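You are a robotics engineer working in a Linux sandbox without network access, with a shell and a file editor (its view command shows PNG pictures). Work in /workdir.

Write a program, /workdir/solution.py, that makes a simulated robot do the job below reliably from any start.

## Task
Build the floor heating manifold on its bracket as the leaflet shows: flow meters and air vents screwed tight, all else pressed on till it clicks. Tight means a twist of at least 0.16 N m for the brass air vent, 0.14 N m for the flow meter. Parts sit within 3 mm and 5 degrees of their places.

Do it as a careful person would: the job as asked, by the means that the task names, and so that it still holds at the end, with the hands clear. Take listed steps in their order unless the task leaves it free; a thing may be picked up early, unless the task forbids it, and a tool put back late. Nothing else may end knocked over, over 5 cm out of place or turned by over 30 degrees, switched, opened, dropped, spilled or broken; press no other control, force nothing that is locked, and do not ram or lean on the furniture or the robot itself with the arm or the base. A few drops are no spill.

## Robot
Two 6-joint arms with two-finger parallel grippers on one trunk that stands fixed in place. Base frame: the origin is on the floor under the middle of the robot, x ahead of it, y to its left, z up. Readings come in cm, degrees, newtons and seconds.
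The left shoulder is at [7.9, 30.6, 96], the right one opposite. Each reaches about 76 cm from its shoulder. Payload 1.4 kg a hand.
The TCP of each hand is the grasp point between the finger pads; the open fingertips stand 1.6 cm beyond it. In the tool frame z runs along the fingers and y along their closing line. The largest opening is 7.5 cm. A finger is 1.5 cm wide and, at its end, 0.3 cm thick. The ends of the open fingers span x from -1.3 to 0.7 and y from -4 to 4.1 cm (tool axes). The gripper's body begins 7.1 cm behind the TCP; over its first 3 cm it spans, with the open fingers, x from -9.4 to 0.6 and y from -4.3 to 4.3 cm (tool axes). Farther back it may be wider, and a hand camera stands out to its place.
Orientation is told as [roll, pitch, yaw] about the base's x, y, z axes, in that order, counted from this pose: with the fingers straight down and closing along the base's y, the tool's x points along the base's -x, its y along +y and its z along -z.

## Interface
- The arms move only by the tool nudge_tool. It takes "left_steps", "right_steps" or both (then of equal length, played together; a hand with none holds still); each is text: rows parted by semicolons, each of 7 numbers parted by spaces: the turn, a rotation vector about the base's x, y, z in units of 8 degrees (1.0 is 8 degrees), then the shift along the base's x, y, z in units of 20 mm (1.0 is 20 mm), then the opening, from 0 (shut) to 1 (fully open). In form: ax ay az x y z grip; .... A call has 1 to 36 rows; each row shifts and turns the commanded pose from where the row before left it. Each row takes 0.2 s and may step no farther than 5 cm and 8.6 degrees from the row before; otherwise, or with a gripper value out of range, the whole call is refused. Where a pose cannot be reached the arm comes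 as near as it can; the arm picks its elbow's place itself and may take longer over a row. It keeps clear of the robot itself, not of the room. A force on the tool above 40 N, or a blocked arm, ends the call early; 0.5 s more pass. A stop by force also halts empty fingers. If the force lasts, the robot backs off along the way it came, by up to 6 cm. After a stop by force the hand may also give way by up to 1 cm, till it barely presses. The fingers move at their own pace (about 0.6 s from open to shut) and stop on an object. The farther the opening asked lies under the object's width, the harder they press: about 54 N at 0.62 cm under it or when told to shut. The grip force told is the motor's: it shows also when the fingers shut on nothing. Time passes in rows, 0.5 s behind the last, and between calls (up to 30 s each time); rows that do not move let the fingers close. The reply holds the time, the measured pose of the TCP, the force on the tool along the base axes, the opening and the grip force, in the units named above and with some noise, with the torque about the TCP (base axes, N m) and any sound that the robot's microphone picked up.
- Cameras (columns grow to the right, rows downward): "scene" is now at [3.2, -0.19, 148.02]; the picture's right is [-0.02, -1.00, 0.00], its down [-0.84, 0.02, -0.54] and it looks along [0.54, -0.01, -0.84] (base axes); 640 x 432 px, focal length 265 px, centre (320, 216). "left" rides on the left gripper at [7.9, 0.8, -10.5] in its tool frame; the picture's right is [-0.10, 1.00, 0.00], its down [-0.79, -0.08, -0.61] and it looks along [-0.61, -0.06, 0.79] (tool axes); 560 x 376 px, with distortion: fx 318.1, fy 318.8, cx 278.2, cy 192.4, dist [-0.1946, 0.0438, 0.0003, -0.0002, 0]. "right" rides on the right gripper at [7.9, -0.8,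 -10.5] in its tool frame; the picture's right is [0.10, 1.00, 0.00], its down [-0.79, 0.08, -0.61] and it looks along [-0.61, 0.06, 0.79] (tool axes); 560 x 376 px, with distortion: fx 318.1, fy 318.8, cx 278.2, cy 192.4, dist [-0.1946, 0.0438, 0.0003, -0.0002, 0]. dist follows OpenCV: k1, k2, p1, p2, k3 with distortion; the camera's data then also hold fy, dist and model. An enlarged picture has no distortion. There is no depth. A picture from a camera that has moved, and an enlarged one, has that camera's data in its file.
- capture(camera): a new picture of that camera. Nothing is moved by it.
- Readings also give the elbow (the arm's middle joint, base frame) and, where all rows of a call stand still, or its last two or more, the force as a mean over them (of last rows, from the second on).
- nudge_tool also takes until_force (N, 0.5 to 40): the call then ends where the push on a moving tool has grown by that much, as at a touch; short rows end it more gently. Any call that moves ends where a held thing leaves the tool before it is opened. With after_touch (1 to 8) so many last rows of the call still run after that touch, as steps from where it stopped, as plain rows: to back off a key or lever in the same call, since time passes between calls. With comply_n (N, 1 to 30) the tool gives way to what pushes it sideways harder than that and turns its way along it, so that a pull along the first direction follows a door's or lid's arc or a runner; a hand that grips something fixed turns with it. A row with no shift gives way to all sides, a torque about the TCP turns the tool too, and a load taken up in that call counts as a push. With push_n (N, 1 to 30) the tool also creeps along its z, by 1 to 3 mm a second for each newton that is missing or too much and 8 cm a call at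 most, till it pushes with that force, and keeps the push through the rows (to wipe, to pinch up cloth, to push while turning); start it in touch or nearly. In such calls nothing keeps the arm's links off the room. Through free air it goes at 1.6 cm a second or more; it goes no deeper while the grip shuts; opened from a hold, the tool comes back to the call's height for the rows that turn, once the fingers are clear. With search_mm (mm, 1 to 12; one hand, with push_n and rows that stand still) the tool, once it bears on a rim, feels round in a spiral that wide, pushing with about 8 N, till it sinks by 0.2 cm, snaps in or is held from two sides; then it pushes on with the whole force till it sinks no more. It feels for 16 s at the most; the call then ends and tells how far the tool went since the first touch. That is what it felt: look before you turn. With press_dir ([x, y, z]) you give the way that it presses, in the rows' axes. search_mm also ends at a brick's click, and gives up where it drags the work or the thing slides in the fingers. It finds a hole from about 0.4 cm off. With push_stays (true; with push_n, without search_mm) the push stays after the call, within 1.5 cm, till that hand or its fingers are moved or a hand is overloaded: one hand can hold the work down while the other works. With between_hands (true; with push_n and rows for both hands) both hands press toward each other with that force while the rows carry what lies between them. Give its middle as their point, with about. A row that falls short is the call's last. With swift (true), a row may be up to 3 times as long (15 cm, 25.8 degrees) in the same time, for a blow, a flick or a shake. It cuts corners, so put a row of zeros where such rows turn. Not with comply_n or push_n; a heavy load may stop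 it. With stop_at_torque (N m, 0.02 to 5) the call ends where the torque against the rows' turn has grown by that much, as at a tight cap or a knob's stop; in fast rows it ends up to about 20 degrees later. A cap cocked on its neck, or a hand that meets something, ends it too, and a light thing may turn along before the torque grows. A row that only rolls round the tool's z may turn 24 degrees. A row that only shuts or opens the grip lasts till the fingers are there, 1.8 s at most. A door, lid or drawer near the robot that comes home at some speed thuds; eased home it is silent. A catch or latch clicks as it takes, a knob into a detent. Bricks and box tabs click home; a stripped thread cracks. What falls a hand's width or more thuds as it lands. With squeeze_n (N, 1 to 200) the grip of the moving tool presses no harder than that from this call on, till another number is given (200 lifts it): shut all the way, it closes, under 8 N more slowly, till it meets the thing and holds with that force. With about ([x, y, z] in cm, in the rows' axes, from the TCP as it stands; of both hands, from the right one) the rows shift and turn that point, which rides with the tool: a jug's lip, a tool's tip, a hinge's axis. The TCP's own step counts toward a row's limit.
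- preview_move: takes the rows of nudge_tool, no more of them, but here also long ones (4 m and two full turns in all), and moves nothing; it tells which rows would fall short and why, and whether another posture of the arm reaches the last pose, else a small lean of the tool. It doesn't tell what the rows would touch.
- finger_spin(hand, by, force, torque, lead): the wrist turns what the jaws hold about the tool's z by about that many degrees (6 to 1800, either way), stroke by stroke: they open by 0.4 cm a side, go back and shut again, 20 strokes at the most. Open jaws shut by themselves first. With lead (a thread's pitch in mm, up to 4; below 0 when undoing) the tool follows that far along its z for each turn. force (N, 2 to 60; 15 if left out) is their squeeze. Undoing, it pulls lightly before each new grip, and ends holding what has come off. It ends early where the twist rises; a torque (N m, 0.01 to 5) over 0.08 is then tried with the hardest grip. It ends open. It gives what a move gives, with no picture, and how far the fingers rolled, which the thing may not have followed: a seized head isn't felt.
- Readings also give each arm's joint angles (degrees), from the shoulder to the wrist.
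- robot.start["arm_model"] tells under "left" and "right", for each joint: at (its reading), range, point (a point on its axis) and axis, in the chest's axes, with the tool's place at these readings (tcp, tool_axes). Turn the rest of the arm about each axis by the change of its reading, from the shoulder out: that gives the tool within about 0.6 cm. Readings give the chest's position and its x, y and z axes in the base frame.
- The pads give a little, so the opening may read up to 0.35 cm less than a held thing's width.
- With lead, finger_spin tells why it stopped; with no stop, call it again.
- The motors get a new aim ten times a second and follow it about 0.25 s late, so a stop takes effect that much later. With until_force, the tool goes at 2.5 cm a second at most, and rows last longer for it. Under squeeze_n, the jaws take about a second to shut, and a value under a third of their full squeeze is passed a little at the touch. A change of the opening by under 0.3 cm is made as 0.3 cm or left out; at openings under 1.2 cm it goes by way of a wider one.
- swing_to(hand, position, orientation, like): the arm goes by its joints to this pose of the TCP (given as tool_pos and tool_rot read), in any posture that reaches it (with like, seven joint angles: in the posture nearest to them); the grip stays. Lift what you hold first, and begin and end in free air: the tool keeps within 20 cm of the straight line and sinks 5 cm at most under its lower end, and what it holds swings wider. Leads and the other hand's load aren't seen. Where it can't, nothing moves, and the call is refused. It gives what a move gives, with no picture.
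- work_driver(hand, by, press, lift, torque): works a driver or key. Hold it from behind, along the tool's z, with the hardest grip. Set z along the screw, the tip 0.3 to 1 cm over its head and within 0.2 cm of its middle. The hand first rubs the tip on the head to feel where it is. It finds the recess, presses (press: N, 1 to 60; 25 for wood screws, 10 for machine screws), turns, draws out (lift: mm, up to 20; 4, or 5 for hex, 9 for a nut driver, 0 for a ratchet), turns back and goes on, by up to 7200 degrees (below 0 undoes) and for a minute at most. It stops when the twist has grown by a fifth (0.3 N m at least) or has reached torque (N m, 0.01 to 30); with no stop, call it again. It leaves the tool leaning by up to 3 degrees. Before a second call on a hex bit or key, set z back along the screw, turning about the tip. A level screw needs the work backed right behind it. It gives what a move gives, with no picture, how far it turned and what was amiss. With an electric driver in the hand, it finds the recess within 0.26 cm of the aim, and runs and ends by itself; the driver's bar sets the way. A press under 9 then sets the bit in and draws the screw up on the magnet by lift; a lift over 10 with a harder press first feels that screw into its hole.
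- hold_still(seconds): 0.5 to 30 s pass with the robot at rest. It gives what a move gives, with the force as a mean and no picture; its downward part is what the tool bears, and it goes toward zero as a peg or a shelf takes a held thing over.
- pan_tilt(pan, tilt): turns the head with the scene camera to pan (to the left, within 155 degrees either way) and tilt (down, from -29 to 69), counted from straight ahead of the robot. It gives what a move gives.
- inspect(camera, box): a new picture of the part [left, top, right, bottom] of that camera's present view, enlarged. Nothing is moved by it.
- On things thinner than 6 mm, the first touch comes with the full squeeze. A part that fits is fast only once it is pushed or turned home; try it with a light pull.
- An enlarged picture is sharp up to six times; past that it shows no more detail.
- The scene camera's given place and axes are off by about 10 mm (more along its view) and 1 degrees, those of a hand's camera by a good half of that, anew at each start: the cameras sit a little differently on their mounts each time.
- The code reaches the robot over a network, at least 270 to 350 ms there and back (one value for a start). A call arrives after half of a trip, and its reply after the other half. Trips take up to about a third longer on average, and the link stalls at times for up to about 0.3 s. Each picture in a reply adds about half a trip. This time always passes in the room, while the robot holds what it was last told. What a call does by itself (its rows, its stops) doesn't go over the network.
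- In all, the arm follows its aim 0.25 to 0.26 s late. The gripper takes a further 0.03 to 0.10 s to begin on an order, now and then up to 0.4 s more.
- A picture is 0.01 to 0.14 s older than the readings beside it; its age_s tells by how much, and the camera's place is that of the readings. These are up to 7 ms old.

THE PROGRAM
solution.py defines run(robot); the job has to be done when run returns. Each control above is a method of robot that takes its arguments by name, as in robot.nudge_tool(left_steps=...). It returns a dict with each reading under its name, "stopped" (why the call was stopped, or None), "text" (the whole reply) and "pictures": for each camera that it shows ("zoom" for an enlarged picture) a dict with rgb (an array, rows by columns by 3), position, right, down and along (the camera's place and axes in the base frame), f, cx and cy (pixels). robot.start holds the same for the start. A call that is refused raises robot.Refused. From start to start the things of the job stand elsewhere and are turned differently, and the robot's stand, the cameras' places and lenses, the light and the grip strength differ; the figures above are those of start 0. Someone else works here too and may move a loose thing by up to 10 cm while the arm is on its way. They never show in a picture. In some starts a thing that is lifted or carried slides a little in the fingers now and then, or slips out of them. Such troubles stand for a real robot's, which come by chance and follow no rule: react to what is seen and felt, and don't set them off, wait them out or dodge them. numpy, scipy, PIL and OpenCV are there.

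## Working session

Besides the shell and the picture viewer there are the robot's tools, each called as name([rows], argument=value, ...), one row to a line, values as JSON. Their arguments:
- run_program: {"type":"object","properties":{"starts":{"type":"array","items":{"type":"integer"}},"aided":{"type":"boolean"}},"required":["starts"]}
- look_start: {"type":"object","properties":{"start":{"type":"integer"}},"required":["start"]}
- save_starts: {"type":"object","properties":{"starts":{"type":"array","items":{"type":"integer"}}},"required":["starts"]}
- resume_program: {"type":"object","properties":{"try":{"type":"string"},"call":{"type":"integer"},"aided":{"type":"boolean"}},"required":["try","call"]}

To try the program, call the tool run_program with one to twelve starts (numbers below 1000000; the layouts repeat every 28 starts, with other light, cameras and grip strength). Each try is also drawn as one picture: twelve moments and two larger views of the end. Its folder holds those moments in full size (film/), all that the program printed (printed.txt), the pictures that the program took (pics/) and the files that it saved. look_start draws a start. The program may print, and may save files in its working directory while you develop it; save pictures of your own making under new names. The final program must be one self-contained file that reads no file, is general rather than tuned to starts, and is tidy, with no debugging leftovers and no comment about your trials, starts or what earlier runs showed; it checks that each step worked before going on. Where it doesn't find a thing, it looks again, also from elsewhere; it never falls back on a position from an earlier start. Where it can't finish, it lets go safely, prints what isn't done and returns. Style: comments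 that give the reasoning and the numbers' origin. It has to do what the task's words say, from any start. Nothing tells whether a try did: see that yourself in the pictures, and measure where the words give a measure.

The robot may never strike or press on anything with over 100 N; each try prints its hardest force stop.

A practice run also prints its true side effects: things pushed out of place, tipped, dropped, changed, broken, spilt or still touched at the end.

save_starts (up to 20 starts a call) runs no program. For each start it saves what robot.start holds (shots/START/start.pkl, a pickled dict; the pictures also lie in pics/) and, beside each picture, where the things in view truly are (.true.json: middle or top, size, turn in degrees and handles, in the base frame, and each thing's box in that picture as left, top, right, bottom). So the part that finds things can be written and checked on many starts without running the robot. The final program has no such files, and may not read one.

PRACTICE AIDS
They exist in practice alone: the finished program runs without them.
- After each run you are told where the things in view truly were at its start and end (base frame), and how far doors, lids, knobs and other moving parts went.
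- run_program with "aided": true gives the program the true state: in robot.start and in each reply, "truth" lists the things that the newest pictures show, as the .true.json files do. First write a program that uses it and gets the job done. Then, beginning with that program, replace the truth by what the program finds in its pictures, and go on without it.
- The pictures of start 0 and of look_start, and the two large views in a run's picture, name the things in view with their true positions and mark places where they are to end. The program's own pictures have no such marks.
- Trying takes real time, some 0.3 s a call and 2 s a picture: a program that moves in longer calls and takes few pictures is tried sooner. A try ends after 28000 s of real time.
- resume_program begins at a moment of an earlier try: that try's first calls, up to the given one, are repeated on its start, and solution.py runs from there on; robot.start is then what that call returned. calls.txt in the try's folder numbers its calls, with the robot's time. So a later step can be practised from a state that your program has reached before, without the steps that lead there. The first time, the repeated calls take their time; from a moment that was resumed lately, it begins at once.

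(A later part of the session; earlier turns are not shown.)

```bash
cd /workdir && cat src/28_find.py src/30_chain.py
```

```text
# ---------------------------------------------------------------- finding things by their colours and edges

def colour_maps(view, cast):
    """How much each pixel looks like each colour, from 0 to 1. cast is what neutral grey looks like to the camera."""
    def above(value, softness):
        return 1 / (1 + np.exp(np.clip(-value / softness, -30, 30)))

    logs = np.log((view.smooth + 4) / (cast / cast.mean()).astype(np.float32))
    red, green, blue = logs.transpose(2, 0, 1)
    chroma, light = logs.max(2) - logs.min(2), logs.max(2)
    around = cv2.medianBlur(np.clip(40 * light, 0, 255).astype(np.uint8), 91) / np.float32(40)
    bright = light - np.median(light)
    # In these logarithms the table is greener, and wood yellower, than white or grey parts by about 0.1.
    neutral = above(0.3 - chroma, 0.05) * above(blue - green + 0.04, 0.025)
    yellow = above(green - blue - 0.5, 0.08) + above(green - blue - 0.15, 0.04) * above(bright - 0.55, 0.06)    # or glare
    return {'red': above(red - np.maximum(green, blue) - 0.5, 0.08),
            'blue': above(blue - red - 0.6, 0.07) * above(blue - green - 0.25, 0.05),
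            'brass': np.minimum(yellow, 1) * above(red - green + 0.08, 0.04) * above(0.5 - red + green, 0.06),
            'green': above(green - red - 0.04, 0.02) * above(green - blue - 0.02, 0.02),
            'wood': above(red - blue - 0.1, 0.05) * above(0.6 - chroma, 0.08),
            'white': np.maximum(neutral * above(bright + 0.35, 0.1), above(0.3 - chroma, 0.05) * above(bright - 0.5, 0.1)),
            'grey': neutral * above(bright + 0.8, 0.1),
            'black': above(around - light - 0.4, 0.15) * above(0.55 - chroma, 0.08) * above(red - green + 0.1, 0.04)}


def refit(view, camera, shape, T, sigma, covers=()):
    """Fits the shape's edges to the picture from pose T on; gives the new pose and the fit."""
    middle = shape.middle(T)
    fit = Fit([Sight(view, shape, lambda x: inv(camera) @ nudged(T, x, middle), covers)], np.maximum(sigma, 1e-3))
    return nudged(T, fit.x, middle), fit


def attitudes(shape):
    """Rotations for all the ways in which a bar or a turned part may lie, close enough for a fit to start from."""
    if shape.large():
        return [rot([0, 0, yaw]) @ rot([0, roll, 0]) for yaw in range(30, 151, 4) for roll in range(-90, 91, 30)]
    return [rot([0, 0, yaw]) @ rot([0, lean, 0]) for lean in range(0, 181, 18)
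            for yaw in np.linspace(0, 360, max(1, round(20 * np.sin(np.radians(lean)))), endpoint=False)]


def spun(T):
    """A turned part's pose, spun about its axis: x points ahead if it stands upright, and else as far down as can be."""
    yaw, lean = np.degrees(np.arctan2(T[1, 2], T[0, 2])), lean_of(T)
    return pose(T[:3, 3], rot([0, 0, yaw]) @ rot([0, lean, 0]) @ rot([0, 0, -yaw if lean < 20 else 0]))


def centred(shape, R, point):
    """The pose of a shape turned by R, with its heart at this point."""
    return pose(point, R) @ pose(-shape.heart())


def lattice(xs, ys):
    return np.array([(x, y, 0.0) for x, y in product(xs, ys)])


class Shot:
    """A view with its camera's true pose, and what it shows apart from the things that are known."""

    def __init__(self, view, camera, cast, fingers=()):
        self.view, self.camera, self.to_camera, self.fingers = view, camera, inv(camera), list(fingers)
        self.colours, self.grain = colour_maps(view, cast), view.grain(2.0)
        self.fresh = np.ones((view.height, view.width), np.float32)
        self.explain([])

    def explain(self, things, masked=True):
        """Takes these things as known: they hide what is behind them. If masked, nothing is sought in front of them
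        either, but on the slabs."""
        self.covers = [(thing.shape, self.to_camera @ thing.pose, -0.05) for thing in self.fingers + things]
        free = np.ones((self.view.height, self.view.width), np.float32)
        for shape, in_camera, _ in self.covers if masked else ():
            for corners in (carry(in_camera, corners) for corners in shape.corners[shape.slab:]):
                if corners[:, 2].min() > 2:
                    cv2.fillConvexPoly(free, cv2.convexHull(self.view.project(corners).round().astype(np.int32)), 0)
        self.free = cv2.erode(free, np.ones((5, 5)), borderValue=0)
        return self

    def discount(self, earlier):
        """Nothing new lies where an earlier shot of the same view showed the same, with no thing known there."""
        change = np.abs(np.log((self.view.smooth + 10) / (earlier.view.smooth + 10))).max(2)
        self.fresh = np.maximum(cv2.dilate(np.clip(change / 0.15 - 1, 0, 1), np.ones((5, 5))), 1 - earlier.free)

    def margin(self, point):
        """How many pixels within the picture a point is."""
        pixel = self.view.project(carry(self.to_camera, point))
        return min(*pixel, *([self.view.width, self.view.height] - pixel))

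    def bare(self, points):
        """For each point on the table, how much the picture shows the table's own green there."""
        pixels = self.pixels(np.eye(4), points, np.zeros((1, 3)))
        return (self.view.sample(self.colours['green'], pixels) * self.view.sample(self.free, pixels))[0]

    def colour_at(self, points):
        """The middling colour at those of these points that are in sight, if they are enough."""
        seen = carry(self.to_camera, points)
        pixels = self.view.project(seen)[None]
        keep = (self.view.sample(self.free, pixels)[0] > 0.5) & (seen[:, 2] > 2)
        return np.median(self.view.sample(self.view.smooth, pixels)[0][keep], axis=0) if keep.sum() > 20 else None

    def pixels(self, T, points, shifts):
        seen = carry(self.to_camera @ T, points).astype(np.float32)
        return self.view.project(seen + (shifts @ self.camera[:3, :3]).astype(np.float32)[:, None])

    def mean(self, values, pixels):
        """The mean over those pixels that count; it falls off where these are under half of all."""
        free = self.view.sample(self.free, pixels)
        return (values * free).sum(1) / np.maximum(free.sum(1), 0.5 * free.shape[1])

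    def tint(self, shape, T, shifts=np.zeros((1, 3))):
        """How well the picture's colours fit the shape at pose T, for each of these shifts of it."""
        def share(colour, points):
            pixels = self.pixels(T, points, shifts)
            return self.mean(self.view.sample(self.colours[colour], pixels) * self.view.sample(self.fresh, pixels), pixels)

        eye, score = carry(inv(T), self.camera[:3, 3] - shifts.mean(0)), np.ones(len(shifts))
        for colour, spots in shape.spots.items():
            points, normals = np.array(spots)[:, :3], np.array(spots)[:, 3:]
            facing = np.einsum('ij,ij->i', normals, unit(eye - points)) > 0.3
            facing[facing] = ~shape.hides((points + 0.05 * normals)[facing], eye)
            least = 0.0 if colour == shape.colour() else 0.25       # only the main colour is a must
            score *= least + (1 - least) * share(colour, points[facing]) if facing.any() else 3 * least
        # A small part's main colour must end at its outline, which tells it from larger patches of that colour.
        if not shape.large():
            axes = np.linalg.svd((eye - shape.middle())[None])[2][1:]
            ways = np.array([[np.cos(a), np.sin(a)] for a in np.arange(12) * np.pi / 6]) @ axes
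            score *= 1 - share(shape.colour(), shape.hull()[np.argmax(ways @ shape.hull().T, 1)] + 0.6 * ways)
        return np.sqrt(score)

    def outline(self, shape, T, shifts):
        """The same for the picture's edges."""
        amid = self.to_camera @ pose(shifts.mean(0)) @ T
        trace = Trace(self.view, shape, amid, spacing=15 if shape.large() else 7)
        if not len(trace):
            return np.zeros(len(shifts))
        pixels, (nx, ny) = self.pixels(T, trace.points, shifts), trace.normals(amid).T
        along = np.c_[nx * nx - ny * ny, 2 * nx * ny] * (trace.votes / trace.votes.mean())[:, None]
        return np.maximum(self.mean(np.einsum('ijk,jk->ij', self.view.sample(self.grain, pixels), along), pixels), 0)

    def guesses(self, shape, rests, shifts):
        """The peaks, as (score, pose), of colours and edges over these poses of a shape and these shifts of them."""
        for rest in rests if len(shifts) else ():
            tints = self.tint(shape, rest, shifts)
            some = shifts[tints > 0.3]
            scores = tints[tints > 0.3] * self.outline(shape, rest, some) if len(some) else []
            while max(scores, default=0) > 0.05:
                best = some[np.argmax(scores)]
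                yield scores.max(), pose(best) @ rest
                scores[np.linalg.norm(some - best, axis=1) < 2.5] = 0

    def sweep(self, shape, rests):
        """Guesses all over the table, tile by tile, wherever the shape's main colour is near."""
        pitch, tile = (0.5, 40) if shape.large() else (0.3, 15)
        patches = cv2.blur(self.colours[shape.colour()] * self.free * self.fresh, (7, 7)) > 0.5
        far = cv2.distanceTransform((~patches).astype(np.uint8), cv2.DIST_L2, 3)
        reach = np.linalg.norm(np.array(shape.spots[shape.colour()])[:, :3] - shape.heart(), axis=1).mean() + 0.3
        for x, y in product(*(np.arange(low, high, tile) for low, high in zip(*REACH))):
            shifts = lattice(np.arange(x, x + tile, pitch), np.arange(y, y + tile, pitch))
            hearts = carry(self.to_camera, carry(rests[0], shape.heart()) + shifts)
            pixels = self.view.project(hearts)
            near = self.view.sample(far, pixels[None])[0] * hearts[:, 2] / self.view.focal[0] < reach
            yield from self.guesses(shape, rests, shifts[near & self.view.inside(pixels)])

    def judge(self, shape, T, sigma):
        """Fits a shape from pose T on. Gives how well edges and colours then agree, from 0 to 1, and the pose."""
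        T, fit = refit(self.view, self.camera, shape, T, sigma, self.covers)
        return fit.support * self.tint(shape, T)[0], T

    def best(self, shape, guesses, count, sigma, alike=2):
        """Judges so many of the best guesses, with so many directions alike in place; gives (merit, pose), best first."""
        chosen = []
        for _, T in sorted(guesses, key=lambda guess: -guess[0]):
            close = [P for P in chosen if norm(shape.middle(P) - shape.middle(T)) < 2]
            if len(chosen) < count and len(close) < alike and all(P[:3, 2] @ T[:3, 2] < 0.85 for P in close):
                chosen.append(T)
        return sorted((self.judge(shape, T, sigma) for T in chosen), key=lambda found: -found[0])


# ---------------------------------------------------------------- an arm's joints

def turn_about(axis, a, b):
    """The angle that turns a onto b about the axis."""
    return np.degrees(np.arctan2(axis @ np.cross(a, b), a @ b - (axis @ a) * (axis @ b)))


class Chain:
    """The six joints of one arm as robot.start's arm_model tells them: swivel, three pitches, wrist yaw, roll."""

    def __init__(self, model, chest):
        moving = self.moving = [i for i, axis in enumerate(model['axis']) if norm(axis) > 0.5]
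        self.rest = np.array(model['at'])[moving]
        self.limits = np.array(model['range'])[moving]
        self.points = np.array(model['point'])[moving] + chest
        self.axes = unit(np.array(model['axis'])[moving])
        axes = Rotation.from_matrix(np.array(model['tool_axes']).T).as_matrix()
        self.tool = pose(np.array(model['tcp']) + chest, axes)
        # The axes of the last two joints meet in the wrist's centre.
        self.wrist = self.points[5] + self.axes[5] * (self.axes[5] @ (self.points[4] - self.points[5]))

    def frames(self, q):
        """The tool's pose, and a point on each joint's axis with that axis."""
        R, shift, points, axes = np.eye(3), np.zeros(3), [], []
        for point, axis, angle in zip(self.points, self.axes, q - self.rest):
            points.append(R @ point + shift)
            axes.append(R @ axis)
            R = R @ rot(axis * angle)
            shift = points[-1] - R @ point
        return pose(shift, R) @ self.tool, np.array(points), np.array(axes)

    def forward(self, q):
        return self.frames(q)[0]

    def levers(self, q, point):
        """For each joint, how a point that rides on the tool moves (cm) and turns as the joint turns a radian."""
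        _, points, axes = self.frames(q)
        return np.hstack([np.cross(axes, point - points), axes])

    def inverse(self, T):
        """The joint angles for a pose of the tool, with the elbow up; None if it is too far off."""
        (base, shoulder, elbow, hinge), (swivel, pitch, yaw, roll) = self.points[:4], self.axes[[0, 1, 4, 5]]
        motion = T @ inv(self.tool)
        q0 = turn_about(swivel, self.wrist - base, carry(motion, self.wrist) - base)
        motion = nudged(motion, np.r_[0, 0, 0, -q0 * swivel], base)
        new_roll = motion[:3, :3] @ roll
        new_yaw = unit(np.cross(pitch, new_roll)) * np.sign(yaw @ np.cross(pitch, roll))
        total = turn_about(pitch, yaw, new_yaw)
        R = rot(total * pitch)
        q4 = turn_about(new_yaw, R @ roll, new_roll)
        q5 = turn_about(new_roll, new_yaw, motion[:3, :3] @ yaw)
        span = carry(motion, self.wrist) + R @ (hinge - self.wrist) - shoulder
        upper, fore = elbow - shoulder, hinge - elbow
        cosine = (span @ span - upper @ upper - fore @ fore) / (2 * norm(upper) * norm(fore))
        if abs(cosine) > 1:
            return None
        q2 = np.degrees(np.arccos(cosine)) - turn_about(pitch, upper, fore)
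        q1 = turn_about(pitch, upper + rot(q2 * pitch) @ fore, span)
        q = self.rest + [q0, q1, q2, total - q1 - q2, q4, q5]
        middle = self.limits.mean(1)
        return middle + wrap(q - middle)
```

```bash
cd /workdir && cat src/40_arm.py src/45_plan.py
```

```text
# ---------------------------------------------------------------- moving an arm, and knowing where it truly is

OPENING = 7.5                                   # the gripper's largest opening
DRAG = np.array([0.08, 0.35, 0.15, 0.6, 0.55, 0.55])    # degrees that friction keeps each joint behind its aim
STIFFNESS = np.array([230, 330, 310, 11.8, 10, 10])     # N m per radian with which each joint seeks its aim
DROOP = np.array([0, -0.012, 0, -0.04, 0, 0])   # degrees that the hand's weight bends a joint, per cm of lever
FLEX = np.array([0, 2, 2, 50, 50, 0]) * 1e-4    # the same for a load, per N cm
# What may differ between the read and the true pose, as standard deviations: the joints' zeros, their droop,
# the arm's stand, the hand on its wrist, and a rest that holds only near the posture where it was seen.
ERRORS = np.r_[0.7, 0.7, 0.7, 2.0, 2.0, 2.0, 0, 0.01, 0.01, 0.02, 0.02, 0,
               1.2, 1.2, 0.3, 0.4, 0.4, 1.0, 0.05, 0.05, 0.05, 0.2, 0.2, 0.2, 0.07, 0.07, 0.05, 0.15, 0.15, 0.15]


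class Trouble(Exception):
    """A step did not go as meant; the text says what was seen."""


class Arm:
    """One arm with its hand and camera. Poses given to and by it are true ones, as far as its pictures have told."""

    def __init__(self, robot, side):
        self.robot, self.side, self.reply = robot, side, robot.start
        self.chain = Chain(robot.start['arm_model'][side], np.array(robot.start['chest position']))
        self.aim = self.goal = self.joints()
        self.bias, self.way = np.zeros(6), np.zeros(6)
        self.opening, self.squeeze = min(self.width(), OPENING), 200
        self.first_view = View(robot.start['pictures'][side])
        self.told_mount = inv(self.chain.forward(self.aim)) @ self.first_view.read
        self.mount = camera_mount(side)
        self.held, self.hold = None, None      # the thing in the fingers, and its pose in the tool's frame
        self.heard = ''                         # the sounds during its moves, since this was last cleared
        self.load = 0.0                         # the weight that hangs on the fingers (N)
        self.errors, self.cov, self.seen_at = np.zeros(len(ERRORS)), np.diag(ERRORS ** 2), self.aim

    # ---- readings

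    def joints(self):
        """The joint angles, which are read to 0.1 degree, refined by the TCP, which is read to 0.1 mm."""
        q = np.array(self.reply[self.side + '_joint angles'])[self.chain.moving]
        at = self.chain.forward(q)[:3, 3]
        return q + np.degrees(np.linalg.pinv(self.chain.levers(q, at)[:, :3].T)
                              @ (self.reply[self.side + '_tool_pos'] - at))

    def width(self):
        return self.reply[self.side + '_gripper_width']

    def force(self):
        return np.array(self.reply.get(self.side + '_mean force', self.reply[self.side + '_force']))

    def twist(self, point):
        """The torque on the tool (N m) about the upright through this point."""
        lever = (self.here()[:3, 3] - point) / 100
        return self.reply[self.side + '_torque'][2] + np.cross(lever, self.force())[2]

    def listen(self, reply):
        self.heard += ' '.join(line for line in reply['text'].split('\n') if line.startswith('heard'))
        return reply

    def clicked(self):
        return 'snap' in self.heard or 'click' in self.heard

    def here(self):
        return self.pose_at(self.joints())

    # ---- the true pose: a Kalman filter over ERRORS, fed by pictures of things that stand fixed

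    def fading(self, q):
        """How much of each error carries over from the last picture's posture to q."""
        return np.r_[np.ones(len(ERRORS) - 6), np.full(6, np.exp(-norm(q - self.seen_at) / 60))]

    def pose_at(self, q, errors=None):
        zeros, droop, stand, wrist, rest = (self.errors * self.fading(q) if errors is None else errors).reshape(5, 6)
        T, points, axes = self.chain.frames(q)
        levers = np.cross(axes, carry(T, [-3, 0, -13]) - points)[:, 2]      # of the hand's centre of mass
        bend = (DROOP + droop) * levers - self.load * FLEX * np.cross(axes, T[:3, 3] - points)[:, 2]
        T = nudged(self.chain.forward(q + zeros + bend), stand, (55, 0, 80))
        return nudged(T @ nudged(np.eye(4), wrist), rest)

    def joints_for(self, T, rounds=3):
        """The joint readings at which the tool truly is at T; None if out of reach."""
        read = T
        for _ in range(rounds):
            q = self.chain.inverse(read)
            if q is None:
                return None
            read = nudged(read, gap(T, self.pose_at(q)))
        return self.chain.inverse(read)

    def outlook(self, q):
        """The errors carried over to q, their covariance, and how the pose depends on them."""
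        fading = self.fading(q)
        errors = self.errors * fading
        cov = self.cov * np.outer(fading, fading) + np.diag(ERRORS ** 2 * (1 - fading ** 2))
        T = self.pose_at(q, errors)
        slopes = np.array([gap(self.pose_at(q, errors + step), T) for step in 1e-3 * np.eye(len(errors))]).T / 1e-3
        return errors, cov, slopes

    def doubt(self, q):
        """The standard deviations of the true pose at q."""
        _, cov, slopes = self.outlook(q)
        return np.sqrt(np.diag(slopes @ cov @ slopes.T))

    def learn(self, q, T, noise):
        """Takes in that the tool was seen at T, with this covariance, when the joints read q."""
        errors, cov, slopes = self.outlook(q)
        gain = cov @ slopes.T @ np.linalg.inv(slopes @ cov @ slopes.T + noise)
        self.errors = errors + gain @ gap(T, self.pose_at(q, errors))
        self.cov, self.seen_at = cov - gain @ slopes @ cov, q

    def look(self, thing=None):
        """A picture of the hand's camera, enlarged round a thing if one is given, and the joint readings at it."""
        if thing:
            seen = carry(inv(self.here() @ self.mount) @ thing.pose, thing.shape.middle())
            box = self.first_view.box_round(seen, 1.5 * (thing.shape.size() + 2))
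            picture = self.listen(self.robot.inspect(camera=self.side, box=box))['pictures']['zoom']
        else:
            picture = self.listen(self.robot.capture(camera=self.side))['pictures'][self.side]
        view = View(picture)
        return view, self.chain.inverse(view.read @ inv(self.told_mount))

    # ---- moving

    def send(self, aims, rest=0, **options):
        """Commands these joint angles, a row each, and then so many rows of rest."""
        rows, T = [], self.chain.forward(self.aim)
        for aim in aims:
            step = gap(self.chain.forward(aim), T)
            parts = int(max(norm(step[:3]) / 4.9, norm(step[3:]) / 8.5)) + 1       # a row's limits
            rows += [np.r_[step[3:] / 8, step[:3] / 2] / parts] * parts
            self.aim, T = aim, self.chain.forward(aim)
        rows = [' '.join('%.5f' % v for v in (*row, self.opening / OPENING)) for row in rows + [np.zeros(6)] * rest]
        for i in range(0, len(rows), 36):
            self.reply = self.listen(self.robot.nudge_tool(**{self.side + '_steps': ';'.join(rows[i:i + 36])},
                                                           squeeze_n=self.squeeze, **options))
            if self.reply['stopped']:
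                # After a stop the command is where the tool is.
                self.aim = self.goal = self.joints()
                self.bias, self.way = np.zeros(6), np.zeros(6)
                raise Trouble('%s arm %s' % (self.side, self.reply['stopped']))

    def follow(self, path, push=(0, 0, 0), rest=2, **options):
        """Leads the joints along path, aiming ahead by their drag, and by what makes the tool push (N) at the end."""
        aims = []
        for q in path:
            self.way = np.clip(self.way + (q - self.goal) / 0.04, -1, 1)
            self.goal = q
            aims.append(q + self.bias + DRAG * self.way + self.strain(q, self.load * UP + push))
        self.send(aims, rest, **options)

    def strain(self, q, force):
        """How far beyond q the joints must aim for the fingertips to exert this force (N)."""
        levers = self.chain.levers(q, carry(self.chain.forward(q), [0, 0, 1]))[:, :3] / 100
        return np.degrees(levers @ force / STIFFNESS)

    def paced(self, path_at, pace):
        """Rows along a path given from 0 to 1, with at most pace cm or twice that in degrees, easing in and out."""
        marks = [self.chain.forward(path_at(s)) for s in np.linspace(0, 1, 5)]
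        length = sum(max(norm(step[:3]), norm(step[3:]) / 2) for step in map(gap, marks[1:], marks))
        count = int(1.4 * length / pace) + 1
        share = np.arange(1, count + 1) / count
        return [path_at(s) for s in share - 0.4 * np.sin(2 * np.pi * share) / (2 * np.pi)]

    def within_reach(self, T):
        q = self.joints_for(T)
        if q is None or np.any(q < self.chain.limits[:, 0]) or np.any(q > self.chain.limits[:, 1]):
            raise Trouble('%s arm cannot reach %s' % (self.side, T[:3, 3].round(1)))
        return q

    def straight(self, goal, pace=2.0, start=None):
        """Joint angles for rows along the straight line to the goal."""
        start = self.pose_at(self.goal) if start is None else start
        step = gap(goal, start)
        return self.paced(lambda s: self.within_reach(nudged(start, s * step)), pace)

    def toward(self, goal, pace=2.0):
        """The same, but only as far as the arm reaches."""
        start = self.pose_at(self.goal)
        for share in (1, 0.75, 0.5, 0.25):
            with suppress(Trouble):
                return self.straight(nudged(start, share * gap(goal, start)), pace)
        return []

    def swing(self, q, pace=4.0, start=None):
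        """Joint angles for rows that turn all joints evenly to q."""
        start = self.goal if start is None else start
        return self.paced(lambda s: start + s * (q - start), pace)

    def move(self, path, rest=2):
        """Follows a path through free air. About half of what the joints then lack is sag, and is aimed off."""
        self.follow(path, rest=rest)
        if rest:
            q = self.joints()
            self.bias, self.goal = self.bias + 0.45 * (self.goal - q), q

    def hand(self, opening, squeeze=200):
        self.opening, self.squeeze = opening, squeeze
        self.send([], rest=1)


# ---------------------------------------------------------------- choosing how to hold the hand, and ways through the room

TOE = np.array([0.5, 0.0, 1.6])                 # the fingertips' lowest corner when the hand is tilted
PAD = np.array([0.0, 0.0, 1.0])                 # the middle of the pads' ends

# A way to hold a part: a point of the tool goes so high over its foot and so far past its axis. Then the part's
# width there, and the squeeze in N (200 is the gripper's full force, which push fits need).
Grip = namedtuple('Grip', 'height past width squeeze point frame', defaults=[200, TOE, np.eye(4)])
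GRIPS = {
    'blue bar': [Grip(BODY + 0.7, 0.2, 2.66)],  # by the middle boss, above its hexagon: the body is out of reach
    'red bar': [Grip(BODY + 0.15, 0.2, 2.56)],
    'flow meter': [Grip(1.15, 0.3, 2.54, 28), Grip(3.0, 0.5, 1.6, 20), Grip(4.3, 0.5, 1.6, 20)],
    'air vent': [Grip(2.1, 0.5, 3.24, 27), Grip(3.2, 0.4, 3.24, 27)],
    'collar': [Grip(0.3, 0.3, 3.2)],
    'valve head': [Grip(1.8, 0.6, 4.0), Grip(3.0, 0.5, 4.0)],
    'blue thermometer': [Grip(2.25, 0.15, 4.0)],
    'red thermometer': [Grip(2.25, 0.15, 4.0)],
}
SPARE = 1.4                                     # the fingers open this much wider than the part
TILTS, AZIMUTHS = np.arange(20, 91, 5), np.arange(-120, 121, 7.5)


class Thing:
    """Something on the table."""

    def __init__(self, name, T, level=False, shape=None):
        self.name, self.pose, self.shape = name, T, shape or SHAPES[name]
        self.level = level                      # it stands upright at a height that is known
        self.started = False                    # its thread has caught
        self.fixed = False                      # it is known to stay where it is

    def middle(self):
        return self.shape.middle(self.pose)

    def stands_in(self, seat):
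        return norm((self.pose - seat)[:2, 3]) < 1 and -1 < (self.pose - seat)[2, 3] < 6 and lean_of(self.pose) < 25


def chain_of(*corners, step=0.8):
    """Points along the lines from each corner to the next."""
    corners = np.array(corners, float)
    return np.vstack([np.linspace(a, b, int(norm(b - a) / step) + 2) for a, b in zip(corners, corners[1:])])


def hand_points(arm, width):
    """Points on the hand in the tool's frame: those of the fingers, and those of its body and camera."""
    finger = np.vstack([chain_of((0.58, 0, -7), (0.58, 0, 1.6), (-0.6, 0, 1.6), (-2.05, 0, 0), (-4.1, 0.2, -2.3), step=0.5),
                        chain_of((0.58, 0.22, 1.6), (0.58, 0.7, -1.2), (0.6, 2.25, -5), (0.6, 2.25, -7), step=0.5),
                        chain_of((-4.1, 0.4, -2.3), (-7, 0.6, -4), (-9.4, 0.6, -4.6), (-9.4, 2.2, -7))])
    finger[:, 1] += width / 2
    # The camera is a cube of 2.2 cm on a stalk; it is kept clear both where it is said to be and where it seems to be.
    cube = list(product((-1.2, 0, 1.2), (-1.2, 0, 1.2), (-2.3, -1.1, 0.1)))
    body = [chain_of((x, -4.5, z), (x, 4.5, z), step=1.5) for x in (0.7, -9.4) for z in (-7, -10)]
    body += [chain_of((0, 0, -11), (8, 0, -11))] + [carry(mount, cube) for mount in (arm.mount, camera_mount(arm.side))]
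    return np.vstack([finger, finger * [1, -1, 1]]), np.vstack(body)


def room(points, things, far=3.0):
    """How far these points stay from the things, if that is less than far."""
    least = far
    for thing in things:
        local, (low, high) = carry(inv(thing.pose), points), thing.shape.bounds()
        near = np.all((local > low - least) & (local < high + least), axis=1) if least > 0 else []
        if np.any(near):
            least = min(least, thing.shape.distance(local[near]).min())
    return least


def grip_pose(foot, grip, azimuth, tilt):
    """The tool's pose on a part with this foot; the azimuth counts from the part's x."""
    R = attitude(azimuth, tilt)
    return foot @ grip.frame @ pose(rot([0, 0, azimuth]) @ [grip.past, 0, grip.height] - R @ grip.point, R)


def opening_for(width):
    return min(width + SPARE, OPENING)


def ease(arm, T):
    """The least angle by which the joints stay within their useful ranges at this pose."""
    q = arm.joints_for(T, 1)
    if q is None:
        return -99.0
    limits = arm.chain.limits.copy()
    limits[2, 0] = 25                           # the elbow is straight at 14 degrees
    limits[4] = 10, 170                         # beyond these, the wrist's pitch and roll axes nearly line up
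    return float(np.minimum(q - limits[:, 0], limits[:, 1] - q).min())


def comforts(arm, foot, grip, rise, things, tilts=TILTS, azimuths=AZIMUTHS, looking=True):
    """For each tilt and azimuth, how well the hand can hold a part with this foot, and up to rise above it:
    1 with all the margins wished for, and 0 if not at all."""
    fingers, body = hand_points(arm, opening_for(grip.width))
    sight = chain_of(arm.mount[:3, 3], TOE, step=1.5)[:-2]
    things = [thing for thing in things if room(foot[None, :3, 3], [thing], 22) < 22]
    table = np.zeros((len(tilts), len(azimuths)))
    for i, j in np.ndindex(table.shape):
        T = grip_pose(foot, grip, azimuths[j], tilts[i])
        least = (carry(T, body)[:, 2].min() - TABLE - 0.3) / 1.5
        if least > 0:
            least = min(least, ease(arm, lifted(T, rise)) / 20)
        if least > 0:
            least = min(least, ease(arm, T) / 20, (room(carry(T, body), things) - 0.3) / 1.5)
        if least > 0:                           # the toe is meant to come close to what the part stands on
            least = min(least, (room(carry(T, fingers) + 0.4 * UP, things) - 0.2) / 0.4)
        if least > 0 and looking:
            least = min(least, max(0.15, 0.3 + room(carry(T, sight), things)))
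        table[i, j] = np.clip(least, 0, 1)
    return table
```

```bash
cd /workdir && cat src/50_cell.py src/55_survey.py
```

```text
# ---------------------------------------------------------------- the robot at its table

TABLE_TOP = Thing('table', flat([55, 0, TABLE]))
PARKED = {'left': pose([28, 44, 100], attitude(30, 10)), 'right': pose([25, -48, 100], attitude(-40, 10))}


class Cell:
    """The arms and the known things: what the hands' cameras tell of them, and moves that keep clear."""

    def __init__(self, robot):
        self.robot, self.things = robot, []
        self.arms = {side: Arm(robot, side) for side in ('left', 'right')}

    def note(self, *words):
        pass

    def named(self, name, fixed=False):
        return [thing for thing in self.things if thing.name == name and thing.fixed == fixed]

    def obstacles(self, *but):
        return [TABLE_TOP] + [thing for thing in self.things if thing not in but]

    # ---- the hands' cameras

    def covers(self, arm, T, but, width=None):
        """All that may hide a thing from the camera of a hand at T."""
        to_camera = inv(T @ arm.mount)
        covers = [(finger_shape(width or arm.width()), inv(arm.mount), 0.1)]
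        if arm.held and arm.held is not but:
            covers.append((arm.held.shape, inv(arm.mount) @ arm.hold, 0.1))
        return covers + [(thing.shape, to_camera @ thing.pose, 0.0 if thing.fixed else 0.1)
                         for thing in self.things if thing not in (but, arm.held)]

    def see_hand(self, arm, view, q, give=0.0):
        """The hand's true pose by the fixed things in its picture, and its covariance; None if they don't show.
        give is how far (cm) contact may have bent the arm."""
        T, sigma = arm.pose_at(q), np.hypot(1.5 * arm.doubt(q), give * np.array([1, 1, 1, 3, 3, 3]))
        sights = [Sight(view, thing.shape, lambda x, P=thing.pose: inv(nudged(T, x) @ arm.mount) @ P,
                        lambda x, thing=thing: self.covers(arm, nudged(T, x), thing))
                  for thing in self.things if thing.fixed and thing is not arm.held]
        fit = Fit(sights, sigma)
        self.note('  hand', fit.support, fit.count, fit.x)
        return (nudged(T, fit.x), fit.cov) if fit.support > 0.38 and fit.count > 60 else None

    def locate_hand(self, arm, view, q):
        """Learns the pose of a hand in free air."""
        seen = self.see_hand(arm, view, q)
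        if seen:
            arm.learn(q, seen[0], 4 * seen[1] + np.diag([0.02, 0.02, 0.02, 0.05, 0.05, 0.05]) ** 2)

    def locate_thing(self, arm, view, q, thing, play):
        """Learns where a loose thing is, up to play off its noted place. If its height is known, that tells the hand's."""
        if not thing.level:
            self.locate_hand(arm, view, q)
        T, middle, free = arm.pose_at(q), thing.middle(), 0.01 if thing.level else min(play, 0.5)
        fit = Fit([Sight(view, thing.shape, lambda x: inv(nudged(T, x[:6]) @ arm.mount) @ nudged(thing.pose, x[6:], middle),
                         self.covers(arm, T, thing))],
                  np.r_[1.5 * arm.doubt(q), play, play, free, 10 * free, 10 * free, 3 * play if thing.shape.large() else 10 * free])
        self.note('  thing', thing.name, fit.support, fit.count, fit.x)
        if fit.support < 0.45 or fit.count < 20:
            return False
        if thing.level:
            arm.learn(q, nudged(T, fit.x[:6]), 4 * fit.cov[:6, :6] + np.diag([0.05, 0.05, 0.03, 0.2, 0.2, 0.2]) ** 2)
        fitted = nudged(thing.pose, fit.x[6:], middle)
        seen = arm.pose_at(q) @ inv(nudged(T, fit.x[:6])) @ fitted
        thing.pose = pose(seen[:3, 3], fitted[:3, :3]) if thing.level else seen
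        return True

    def check_hold(self, arm, view, q):
        """The fingers hide a part's flanks, so its pose in them is measured anew only where it has plainly slid."""
        hold = arm.hold
        sights = [Sight(view, arm.held.shape, lambda x: inv(arm.mount) @ nudged(hold, x, TOE),
                        self.covers(arm, arm.pose_at(q), arm.held))]
        stays = Fit(sights, [0.02, 0.02, 0.02, 0.2, 0.2, 0.2], search=False)
        slid = Fit(sights, [0.2, 0.05, 0.2, 1, 3, 1])
        if max(stays.support, slid.support) < 0.45:
            slid = Fit(sights, [0.5, 0.05, 0.5, 2, 10, 2])
        moved = slid.support > max(stays.support + 0.05, 0.45)
        self.note('  held', stays.support, slid.support, 'SLID' if moved else '', slid.x)
        arm.hold = nudged(hold, slid.x if moved else stays.x * [0, 1, 0, 1, 0, 1], TOE)

    def calibrate_mount(self, arm):
        """The fingers show where the camera truly sits on the hand."""
        fit = Fit([Sight(arm.first_view, finger_shape(arm.width()), lambda x: nudged(inv(arm.mount), x))], [0.5] * 3 + [0.6] * 3)
        arm.mount = inv(nudged(inv(arm.mount), fit.x))
        self.note('mount', fit.support, fit.x)

    def calibrate(self, arm, bracket):
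        """Three looks at the bracket in differing postures tell most of the arm's errors."""
        side = 1 if arm.side == 'left' else -1
        for x, y, z, azimuth, tilt in ((-8, 10, 17, 30, 35), (-3, 9, 16, 65, 52), (2, 2, 17, 5, 55)):
            self.travel(arm, bracket @ pose([x, side * y, z], attitude(-side * azimuth, tilt)))
            self.locate_hand(arm, *arm.look())

    # ---- moves that keep clear

    def clearance(self, arm, T, but=None):
        """How far the hand at T and what it holds stay from everything else."""
        points = list(hand_points(arm, arm.opening if arm.held is None else arm.width()))
        if arm.held:
            points.append(carry(arm.hold, arm.held.shape.hull()))
        return room(carry(T, np.vstack(points)), self.obstacles(arm.held, but))

    def standoff(self, arm, T, but=None):
        """A pose some 5 cm from T with a clear way to it: back along the fingers, or as much steeper as is needed."""
        def free(share):
            way = share * UP - (1 - share) * T[:3, 2]
            poses = [pose(length * unit(way)) @ T for length in (2.5, 4, 5.5)]
            return min(ease(arm, poses[-1]) / 2, 1.2, *(self.clearance(arm, P, but) for P in poses)), poses[-1]

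        return max(map(free, (0, 0.25, 0.5, 0.75)), key=lambda option: option[0])[1]

    def raised(self, arm, T, height):
        """T at this height at least, drawn back toward the shoulder as far as reach demands."""
        back = unit(np.r_[arm.chain.points[0, :2] - T[:2, 3], 0])
        for pull in range(12):
            higher = pose(pull * back + max(height - T[2, 3], 0) * UP) @ T
            if ease(arm, higher) > 0:
                return higher
        return T

    def route(self, arm, goal):
        """Joint angles for rows to the goal that rise on the way as far as is needed to pass 2 cm clear of everything."""
        start, end = arm.pose_at(arm.goal), arm.within_reach(goal)
        margin = min(2.0, self.clearance(arm, start) - 0.1, self.clearance(arm, goal) - 0.1)
        for height in min(start[2, 3], goal[2, 3]) + np.array([0, 3, 6, 9, 12, 16, 20]):
            stops = [arm.goal] + [arm.within_reach(self.raised(arm, T, height)) for T in (start, goal) if T[2, 3] < height] + [end]
            legs = list(zip(stops, stops[1:]))
            if all(self.clearance(arm, arm.pose_at(q)) > margin for a, b in legs for q in arm.swing(b, 1.5, a)):
                break
        return [q for a, b in legs for q in arm.swing(b, 2.5 if arm.held else 4.0, a)]

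    def travel(self, arm, goal, rest=3):
        arm.move(self.route(arm, goal), rest)

    def park(self, arm):
        if norm(gap(arm.pose_at(arm.goal), PARKED[arm.side])[:3]) > 5:
            self.travel(arm, PARKED[arm.side], rest=0)

    def make_way_for(self, arm):
        for other in self.arms.values():
            if other is not arm:
                self.park(other)


# ---------------------------------------------------------------- finding what is on the table

# For each kind of thing, their number, and how high its origin stands above the table as delivered: on the bars'
# rest, or sunk in the drilled block. The plainest to see come first.
KIT = {'blue bar': (1, 2.6), 'red bar': (1, 2.6), 'block': (1, 0), 'blue thermometer': (1, 0.2), 'red thermometer': (1, 0.2),
       'valve head': (3, 0), 'air vent': (2, 1.4), 'collar': (3, 0), 'flow meter': (3, 1.4)}
SURE, LIKELY, FAINT = 0.5, 0.38, 0.2            # merits: things in plain view have 0.5 to 0.9, chance fits up to 0.45
ZONES = ((52, 24, TABLE), (52, -5, TABLE), (52, -34, TABLE))    # the middles of three pictures that cover the table


class Surveyor(Cell):
    """Finds things with the head's camera, and makes sure of the doubtful ones with a hand's."""

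    def head_shot(self, point, width):
        """An enlarged picture round a point, about so many cm wide there."""
        box = self.scene.box_round(carry(inv(self.head), point), width)
        return Shot(View(self.robot.inspect(camera='scene', box=box)['pictures']['zoom']), self.head, self.cast)

    def find_bracket(self):
        """The bracket on the level table is the datum: the head camera's pose is corrected to agree with it."""
        shape = SHAPES['bracket']
        rests = [centred(shape, rot([0, 0, yaw]), (TABLE + shape.heart()[2]) * UP) for yaw in range(-40, 41, 4)]
        for pan, y in ((-5, 0), (-5, 25), (-5, -25), (15, 30), (-25, -30)):
            self.robot.pan_tilt(pan=pan, tilt=55)
            self.scene = View(self.robot.capture(camera='scene')['pictures']['scene'])
            self.head, self.cast = self.scene.read, self.scene.rgb.reshape(-1, 3).mean(0)      # a room is grey on the whole
            shot = self.head_shot([55, y, TABLE], 62)
            found = shot.best(shape, shot.sweep(shape, rests), 3, [0.6, 0.6, 0.6, 0.5, 0.5, 3])
            self.note('bracket', [f[0] for f in found])
            if found and found[0][0] > LIKELY:
                break
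        else:
            raise Trouble('the bracket is not in sight')
        _, seen = self.head_shot(shape.middle(found[0][1]), 40).judge(shape, found[0][1], [1, 1, 1, 0.7, 0.7, 1])
        bracket = Thing('bracket', flat([*seen[:2, 3], TABLE], yaw_of(seen)))
        bracket.fixed = True
        self.head = bracket.pose @ inv(seen) @ self.head
        self.things, self.first_shots = [bracket], None
        return bracket.pose

    def occupant(self, name, seat, heights):
        """The part that stands in this seat at one of these heights, or None."""
        shape = SHAPES[name]
        shot = self.head_shot(shape.middle(seat), 44 if shape.large() else 22)
        shot.explain([thing for thing in self.things if thing.fixed], masked=False)
        merit, T = max((shot.judge(shape, lifted(seat, height), [0.15, 0.15, 0.3, 3, 3, 1]) for height in heights),
                       key=lambda found: found[0])
        self.note('occupant', name, merit, gap(T, seat))
        return Thing(name, T) if merit > LIKELY else None

    def missing(self, name):
        return KIT[name][0] - sum(thing.name == name for thing in self.things)

    def candidates(self, shots, name, rests, sigma):
        """Where things of this kind may be that are not known yet, as (merit, name, pose, shot), the best first."""
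        shape, count = SHAPES[name], 2 * self.missing(name) + 4
        found = [(merit, name, T, shot) for shot in shots
                 for merit, T in shot.explain(self.things).best(shape, shot.sweep(shape, rests), count, sigma)]
        return sorted(found, key=lambda candidate: -candidate[0])

    def vacant(self, thing):
        """Whether no known thing is where this one seems to be. Parts may stand in the slabs or seem to."""
        others = [other for other in self.things if thing.shape.slab or not other.shape.slab]
        points = carry(thing.pose, thing.shape.hull() / 2) if thing.shape.slab else thing.middle()[None]
        return room(points, others) > 0.3

    def find_upright(self, shots, name, level):
        """Adds the things of a kind that plainly stand as they were delivered."""
        shape = SHAPES[name]
        yaws = range(-45, 46, 3) if shape.slab else range(30, 151, 3) if shape.large() else [0]
        rests = [centred(shape, rot([0, 0, yaw]), (TABLE + KIT[name][1] + shape.heart()[2]) * UP) for yaw in yaws]
        for merit, _, T, _ in self.candidates(shots, name, rests, [0.3, 0.3, 0.05, 0.3, 0.3, 2]):
            thing = Thing(name, flat([*T[:2, 3], TABLE + KIT[name][1]], yaw_of(T)), level)
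            if merit > (SURE if shape.large() else LIKELY) and self.missing(name) and self.vacant(thing):
                self.things.append(thing)
                self.note('found', name, merit, T[:2, 3], yaw_of(T))

    def viewpoint(self, thing):
        """The arm and the pose of its hand from which the most of a thing is seen, if there is one."""
        views = []
        for arm, turn, tilt, distance in product(self.arms.values(), range(-50, 51, 25), (5, 20, 35), (10, 14, 19)):
            ahead = thing.middle() - arm.chain.points[0]
            R = attitude(np.degrees(np.arctan2(ahead[1], ahead[0])) + turn, tilt)
            T = pose(thing.middle() - distance * R @ arm.mount[:3, 2], R)
            if ease(arm, T) > 5 and room(carry(T, np.vstack(hand_points(arm, OPENING))), self.obstacles()) > 2.5:
                covers = self.covers(arm, T, thing, OPENING)
                seen = Trace(arm.first_view, thing.shape, inv(T @ arm.mount) @ thing.pose, covers).votes.sum()
                views.append((seen * (1 - 0.002 * abs(turn)), arm, T))
        return max(views, key=lambda view: view[0], default=(0, None, None))[1:]

    def hand_shot(self, thing):
        """A shot of a thing from close by, with the camera's colours matched to the head's on the bare table."""
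        arm, T = self.viewpoint(thing)
        if arm is None:
            return None
        self.make_way_for(arm)
        arm.opening = OPENING
        self.travel(arm, T)
        view, q = arm.look()
        self.locate_hand(arm, view, q)
        camera = arm.pose_at(q) @ arm.mount
        shot = Shot(view, camera, self.cast, [Thing('fingers', arm.pose_at(q), shape=finger_shape(arm.width()))])
        table = shot.explain(self.things).colour_at(self.bare)
        if table is not None:
            shot.colours = colour_maps(view, self.cast * table / self.green)
        return shot

    def examine(self, far, name, T):
        """One picture tells neither how far off a part is nor which way it points: a hand's adds that, or refutes it."""
        shape = SHAPES[name]
        near = self.hand_shot(Thing(name, T))
        if near is None:
            return
        heart, ticks = carry(T, shape.heart()), np.arange(-3, 4) * 0.3
        sideways = lattice(ticks, ticks)
        along = np.arange(-4, 4.1, 0.35)[:, None] * unit(heart - far.camera[:3, 3])
        along = (lattice(ticks[1:-1], ticks[1:-1])[:, None] + along).reshape(-1, 3)
        guesses = []
        for R in attitudes(shape):
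            for first, P in far.guesses(shape, [centred(shape, R, heart)], sideways):
                guesses += [(first * second, Q) for second, Q in near.guesses(shape, [P], along)]
        found = [(merit * far.judge(shape, P, [0.3, 0.3, 0, 1, 1, 1])[0], merit, P)
                 for merit, P in near.best(shape, guesses, 8, [0.3, 0.3, 0.6, 6, 6, 6], alike=6)]
        both, merit, T = max(found, key=lambda fit: fit[0], default=(0, 0, T))
        self.note('examined', name, both, merit, shape.middle(T), lean_of(T), [(round(f[0], 2), round(lean_of(f[2]))) for f in found])
        thing = Thing(name, T if shape.large() else spun(T))
        if merit > LIKELY - 0.05 and self.vacant(thing):
            # It must rest on something: what is left of a gap or an overlap is the cameras' error.
            over = room(carry(T, shape.hull()), [other for other in self.obstacles() if other.shape.slab])
            thing.pose = lifted(thing.pose, -over * (abs(over) < 0.6))
            self.things.append(thing)

    def search(self, shots):
        """Looks for the missing parts in these shots, however they lie, and examines the likeliest places."""
        found, tried = [], []
        for name in filter(self.missing, KIT):
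            shape = SHAPES[name]
            rests = [centred(shape, R, (TABLE + (5 if shape.large() else 2.5)) * UP) for R in attitudes(shape)]
            found += [] if shape.slab else self.candidates(shots, name, rests, [0.3, 0.3, 0.3, 6, 6, 6])
        for _, name, T, shot in sorted(found, key=lambda candidate: -candidate[0]):
            places = [place for kind, place in tried if kind == name]
            if self.missing(name) and len(places) < 3 + self.missing(name) and all(
                    norm(SHAPES[name].middle(T) - place) > 2.5 for place in places):
                merit, T = shot.explain(self.things).judge(SHAPES[name], T, [0.1, 0.1, 0, 1, 1, 1])
                self.note('candidate', name, merit, SHAPES[name].middle(T), lean_of(T))
                if merit > FAINT:
                    tried.append((name, SHAPES[name].middle(T)))
                    self.examine(shot, name, T)

    def survey(self, wanted=None):
        """Drops the loose things that are no longer seen where they were, and finds all that are missing. If that
        leaves no part of the wanted kind, the hands look over the table too."""
        for arm in self.arms.values():
            self.park(arm)
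        shots, first = [self.head_shot(zone, 58) for zone in ZONES], self.first_shots is None
        for thing in [thing for thing in self.things if thing.name in KIT and not (thing.fixed or thing.started)]:
            shot = max(shots, key=lambda shot: shot.margin(thing.middle()))
            shot.explain([other for other in self.things if other is not thing], masked=False)
            merit, T = shot.judge(thing.shape, thing.pose, [0.25, 0.25, 0, 1, 1, 1])
            if merit < (SURE if thing.shape.large() else LIKELY):
                self.things.remove(thing)
                self.note('gone', thing.name, merit, thing.pose[:2, 3])
            elif thing.level:
                thing.pose = flat([*T[:2, 3], thing.pose[2, 3]], yaw_of(T))
        for name in filter(self.missing, KIT):
            if first or SHAPES[name].large():
                self.find_upright(shots, name, level=first or SHAPES[name].slab)
        bars = self.named('blue bar') + self.named('red bar')
        if first and len(bars) == 2:            # their rest lies under them, for the most part hidden
            self.things.append(Thing('rest', flat([*(bars[0].pose + bars[1].pose)[:2, 3] / 2, TABLE], yaw_of(bars[0].pose))))
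        spots = lattice(*map(np.arange, *REACH)) + TABLE * UP
        self.bare = spots[np.max([shot.explain(self.things).bare(spots) for shot in shots], axis=0) > 0.5]
        self.green = shots[1].colour_at(self.bare)
        for shot, earlier in zip(shots, self.first_shots or ()):
            shot.discount(earlier)
        self.search(shots)
        self.first_shots = self.first_shots or [shot.explain(self.things) for shot in shots]
        for zone in ZONES:
            if wanted and not self.named(wanted):
                self.search(list(filter(None, [self.hand_shot(Thing(wanted, pose(zone) @ pose([5, 0, 3])))])))
```

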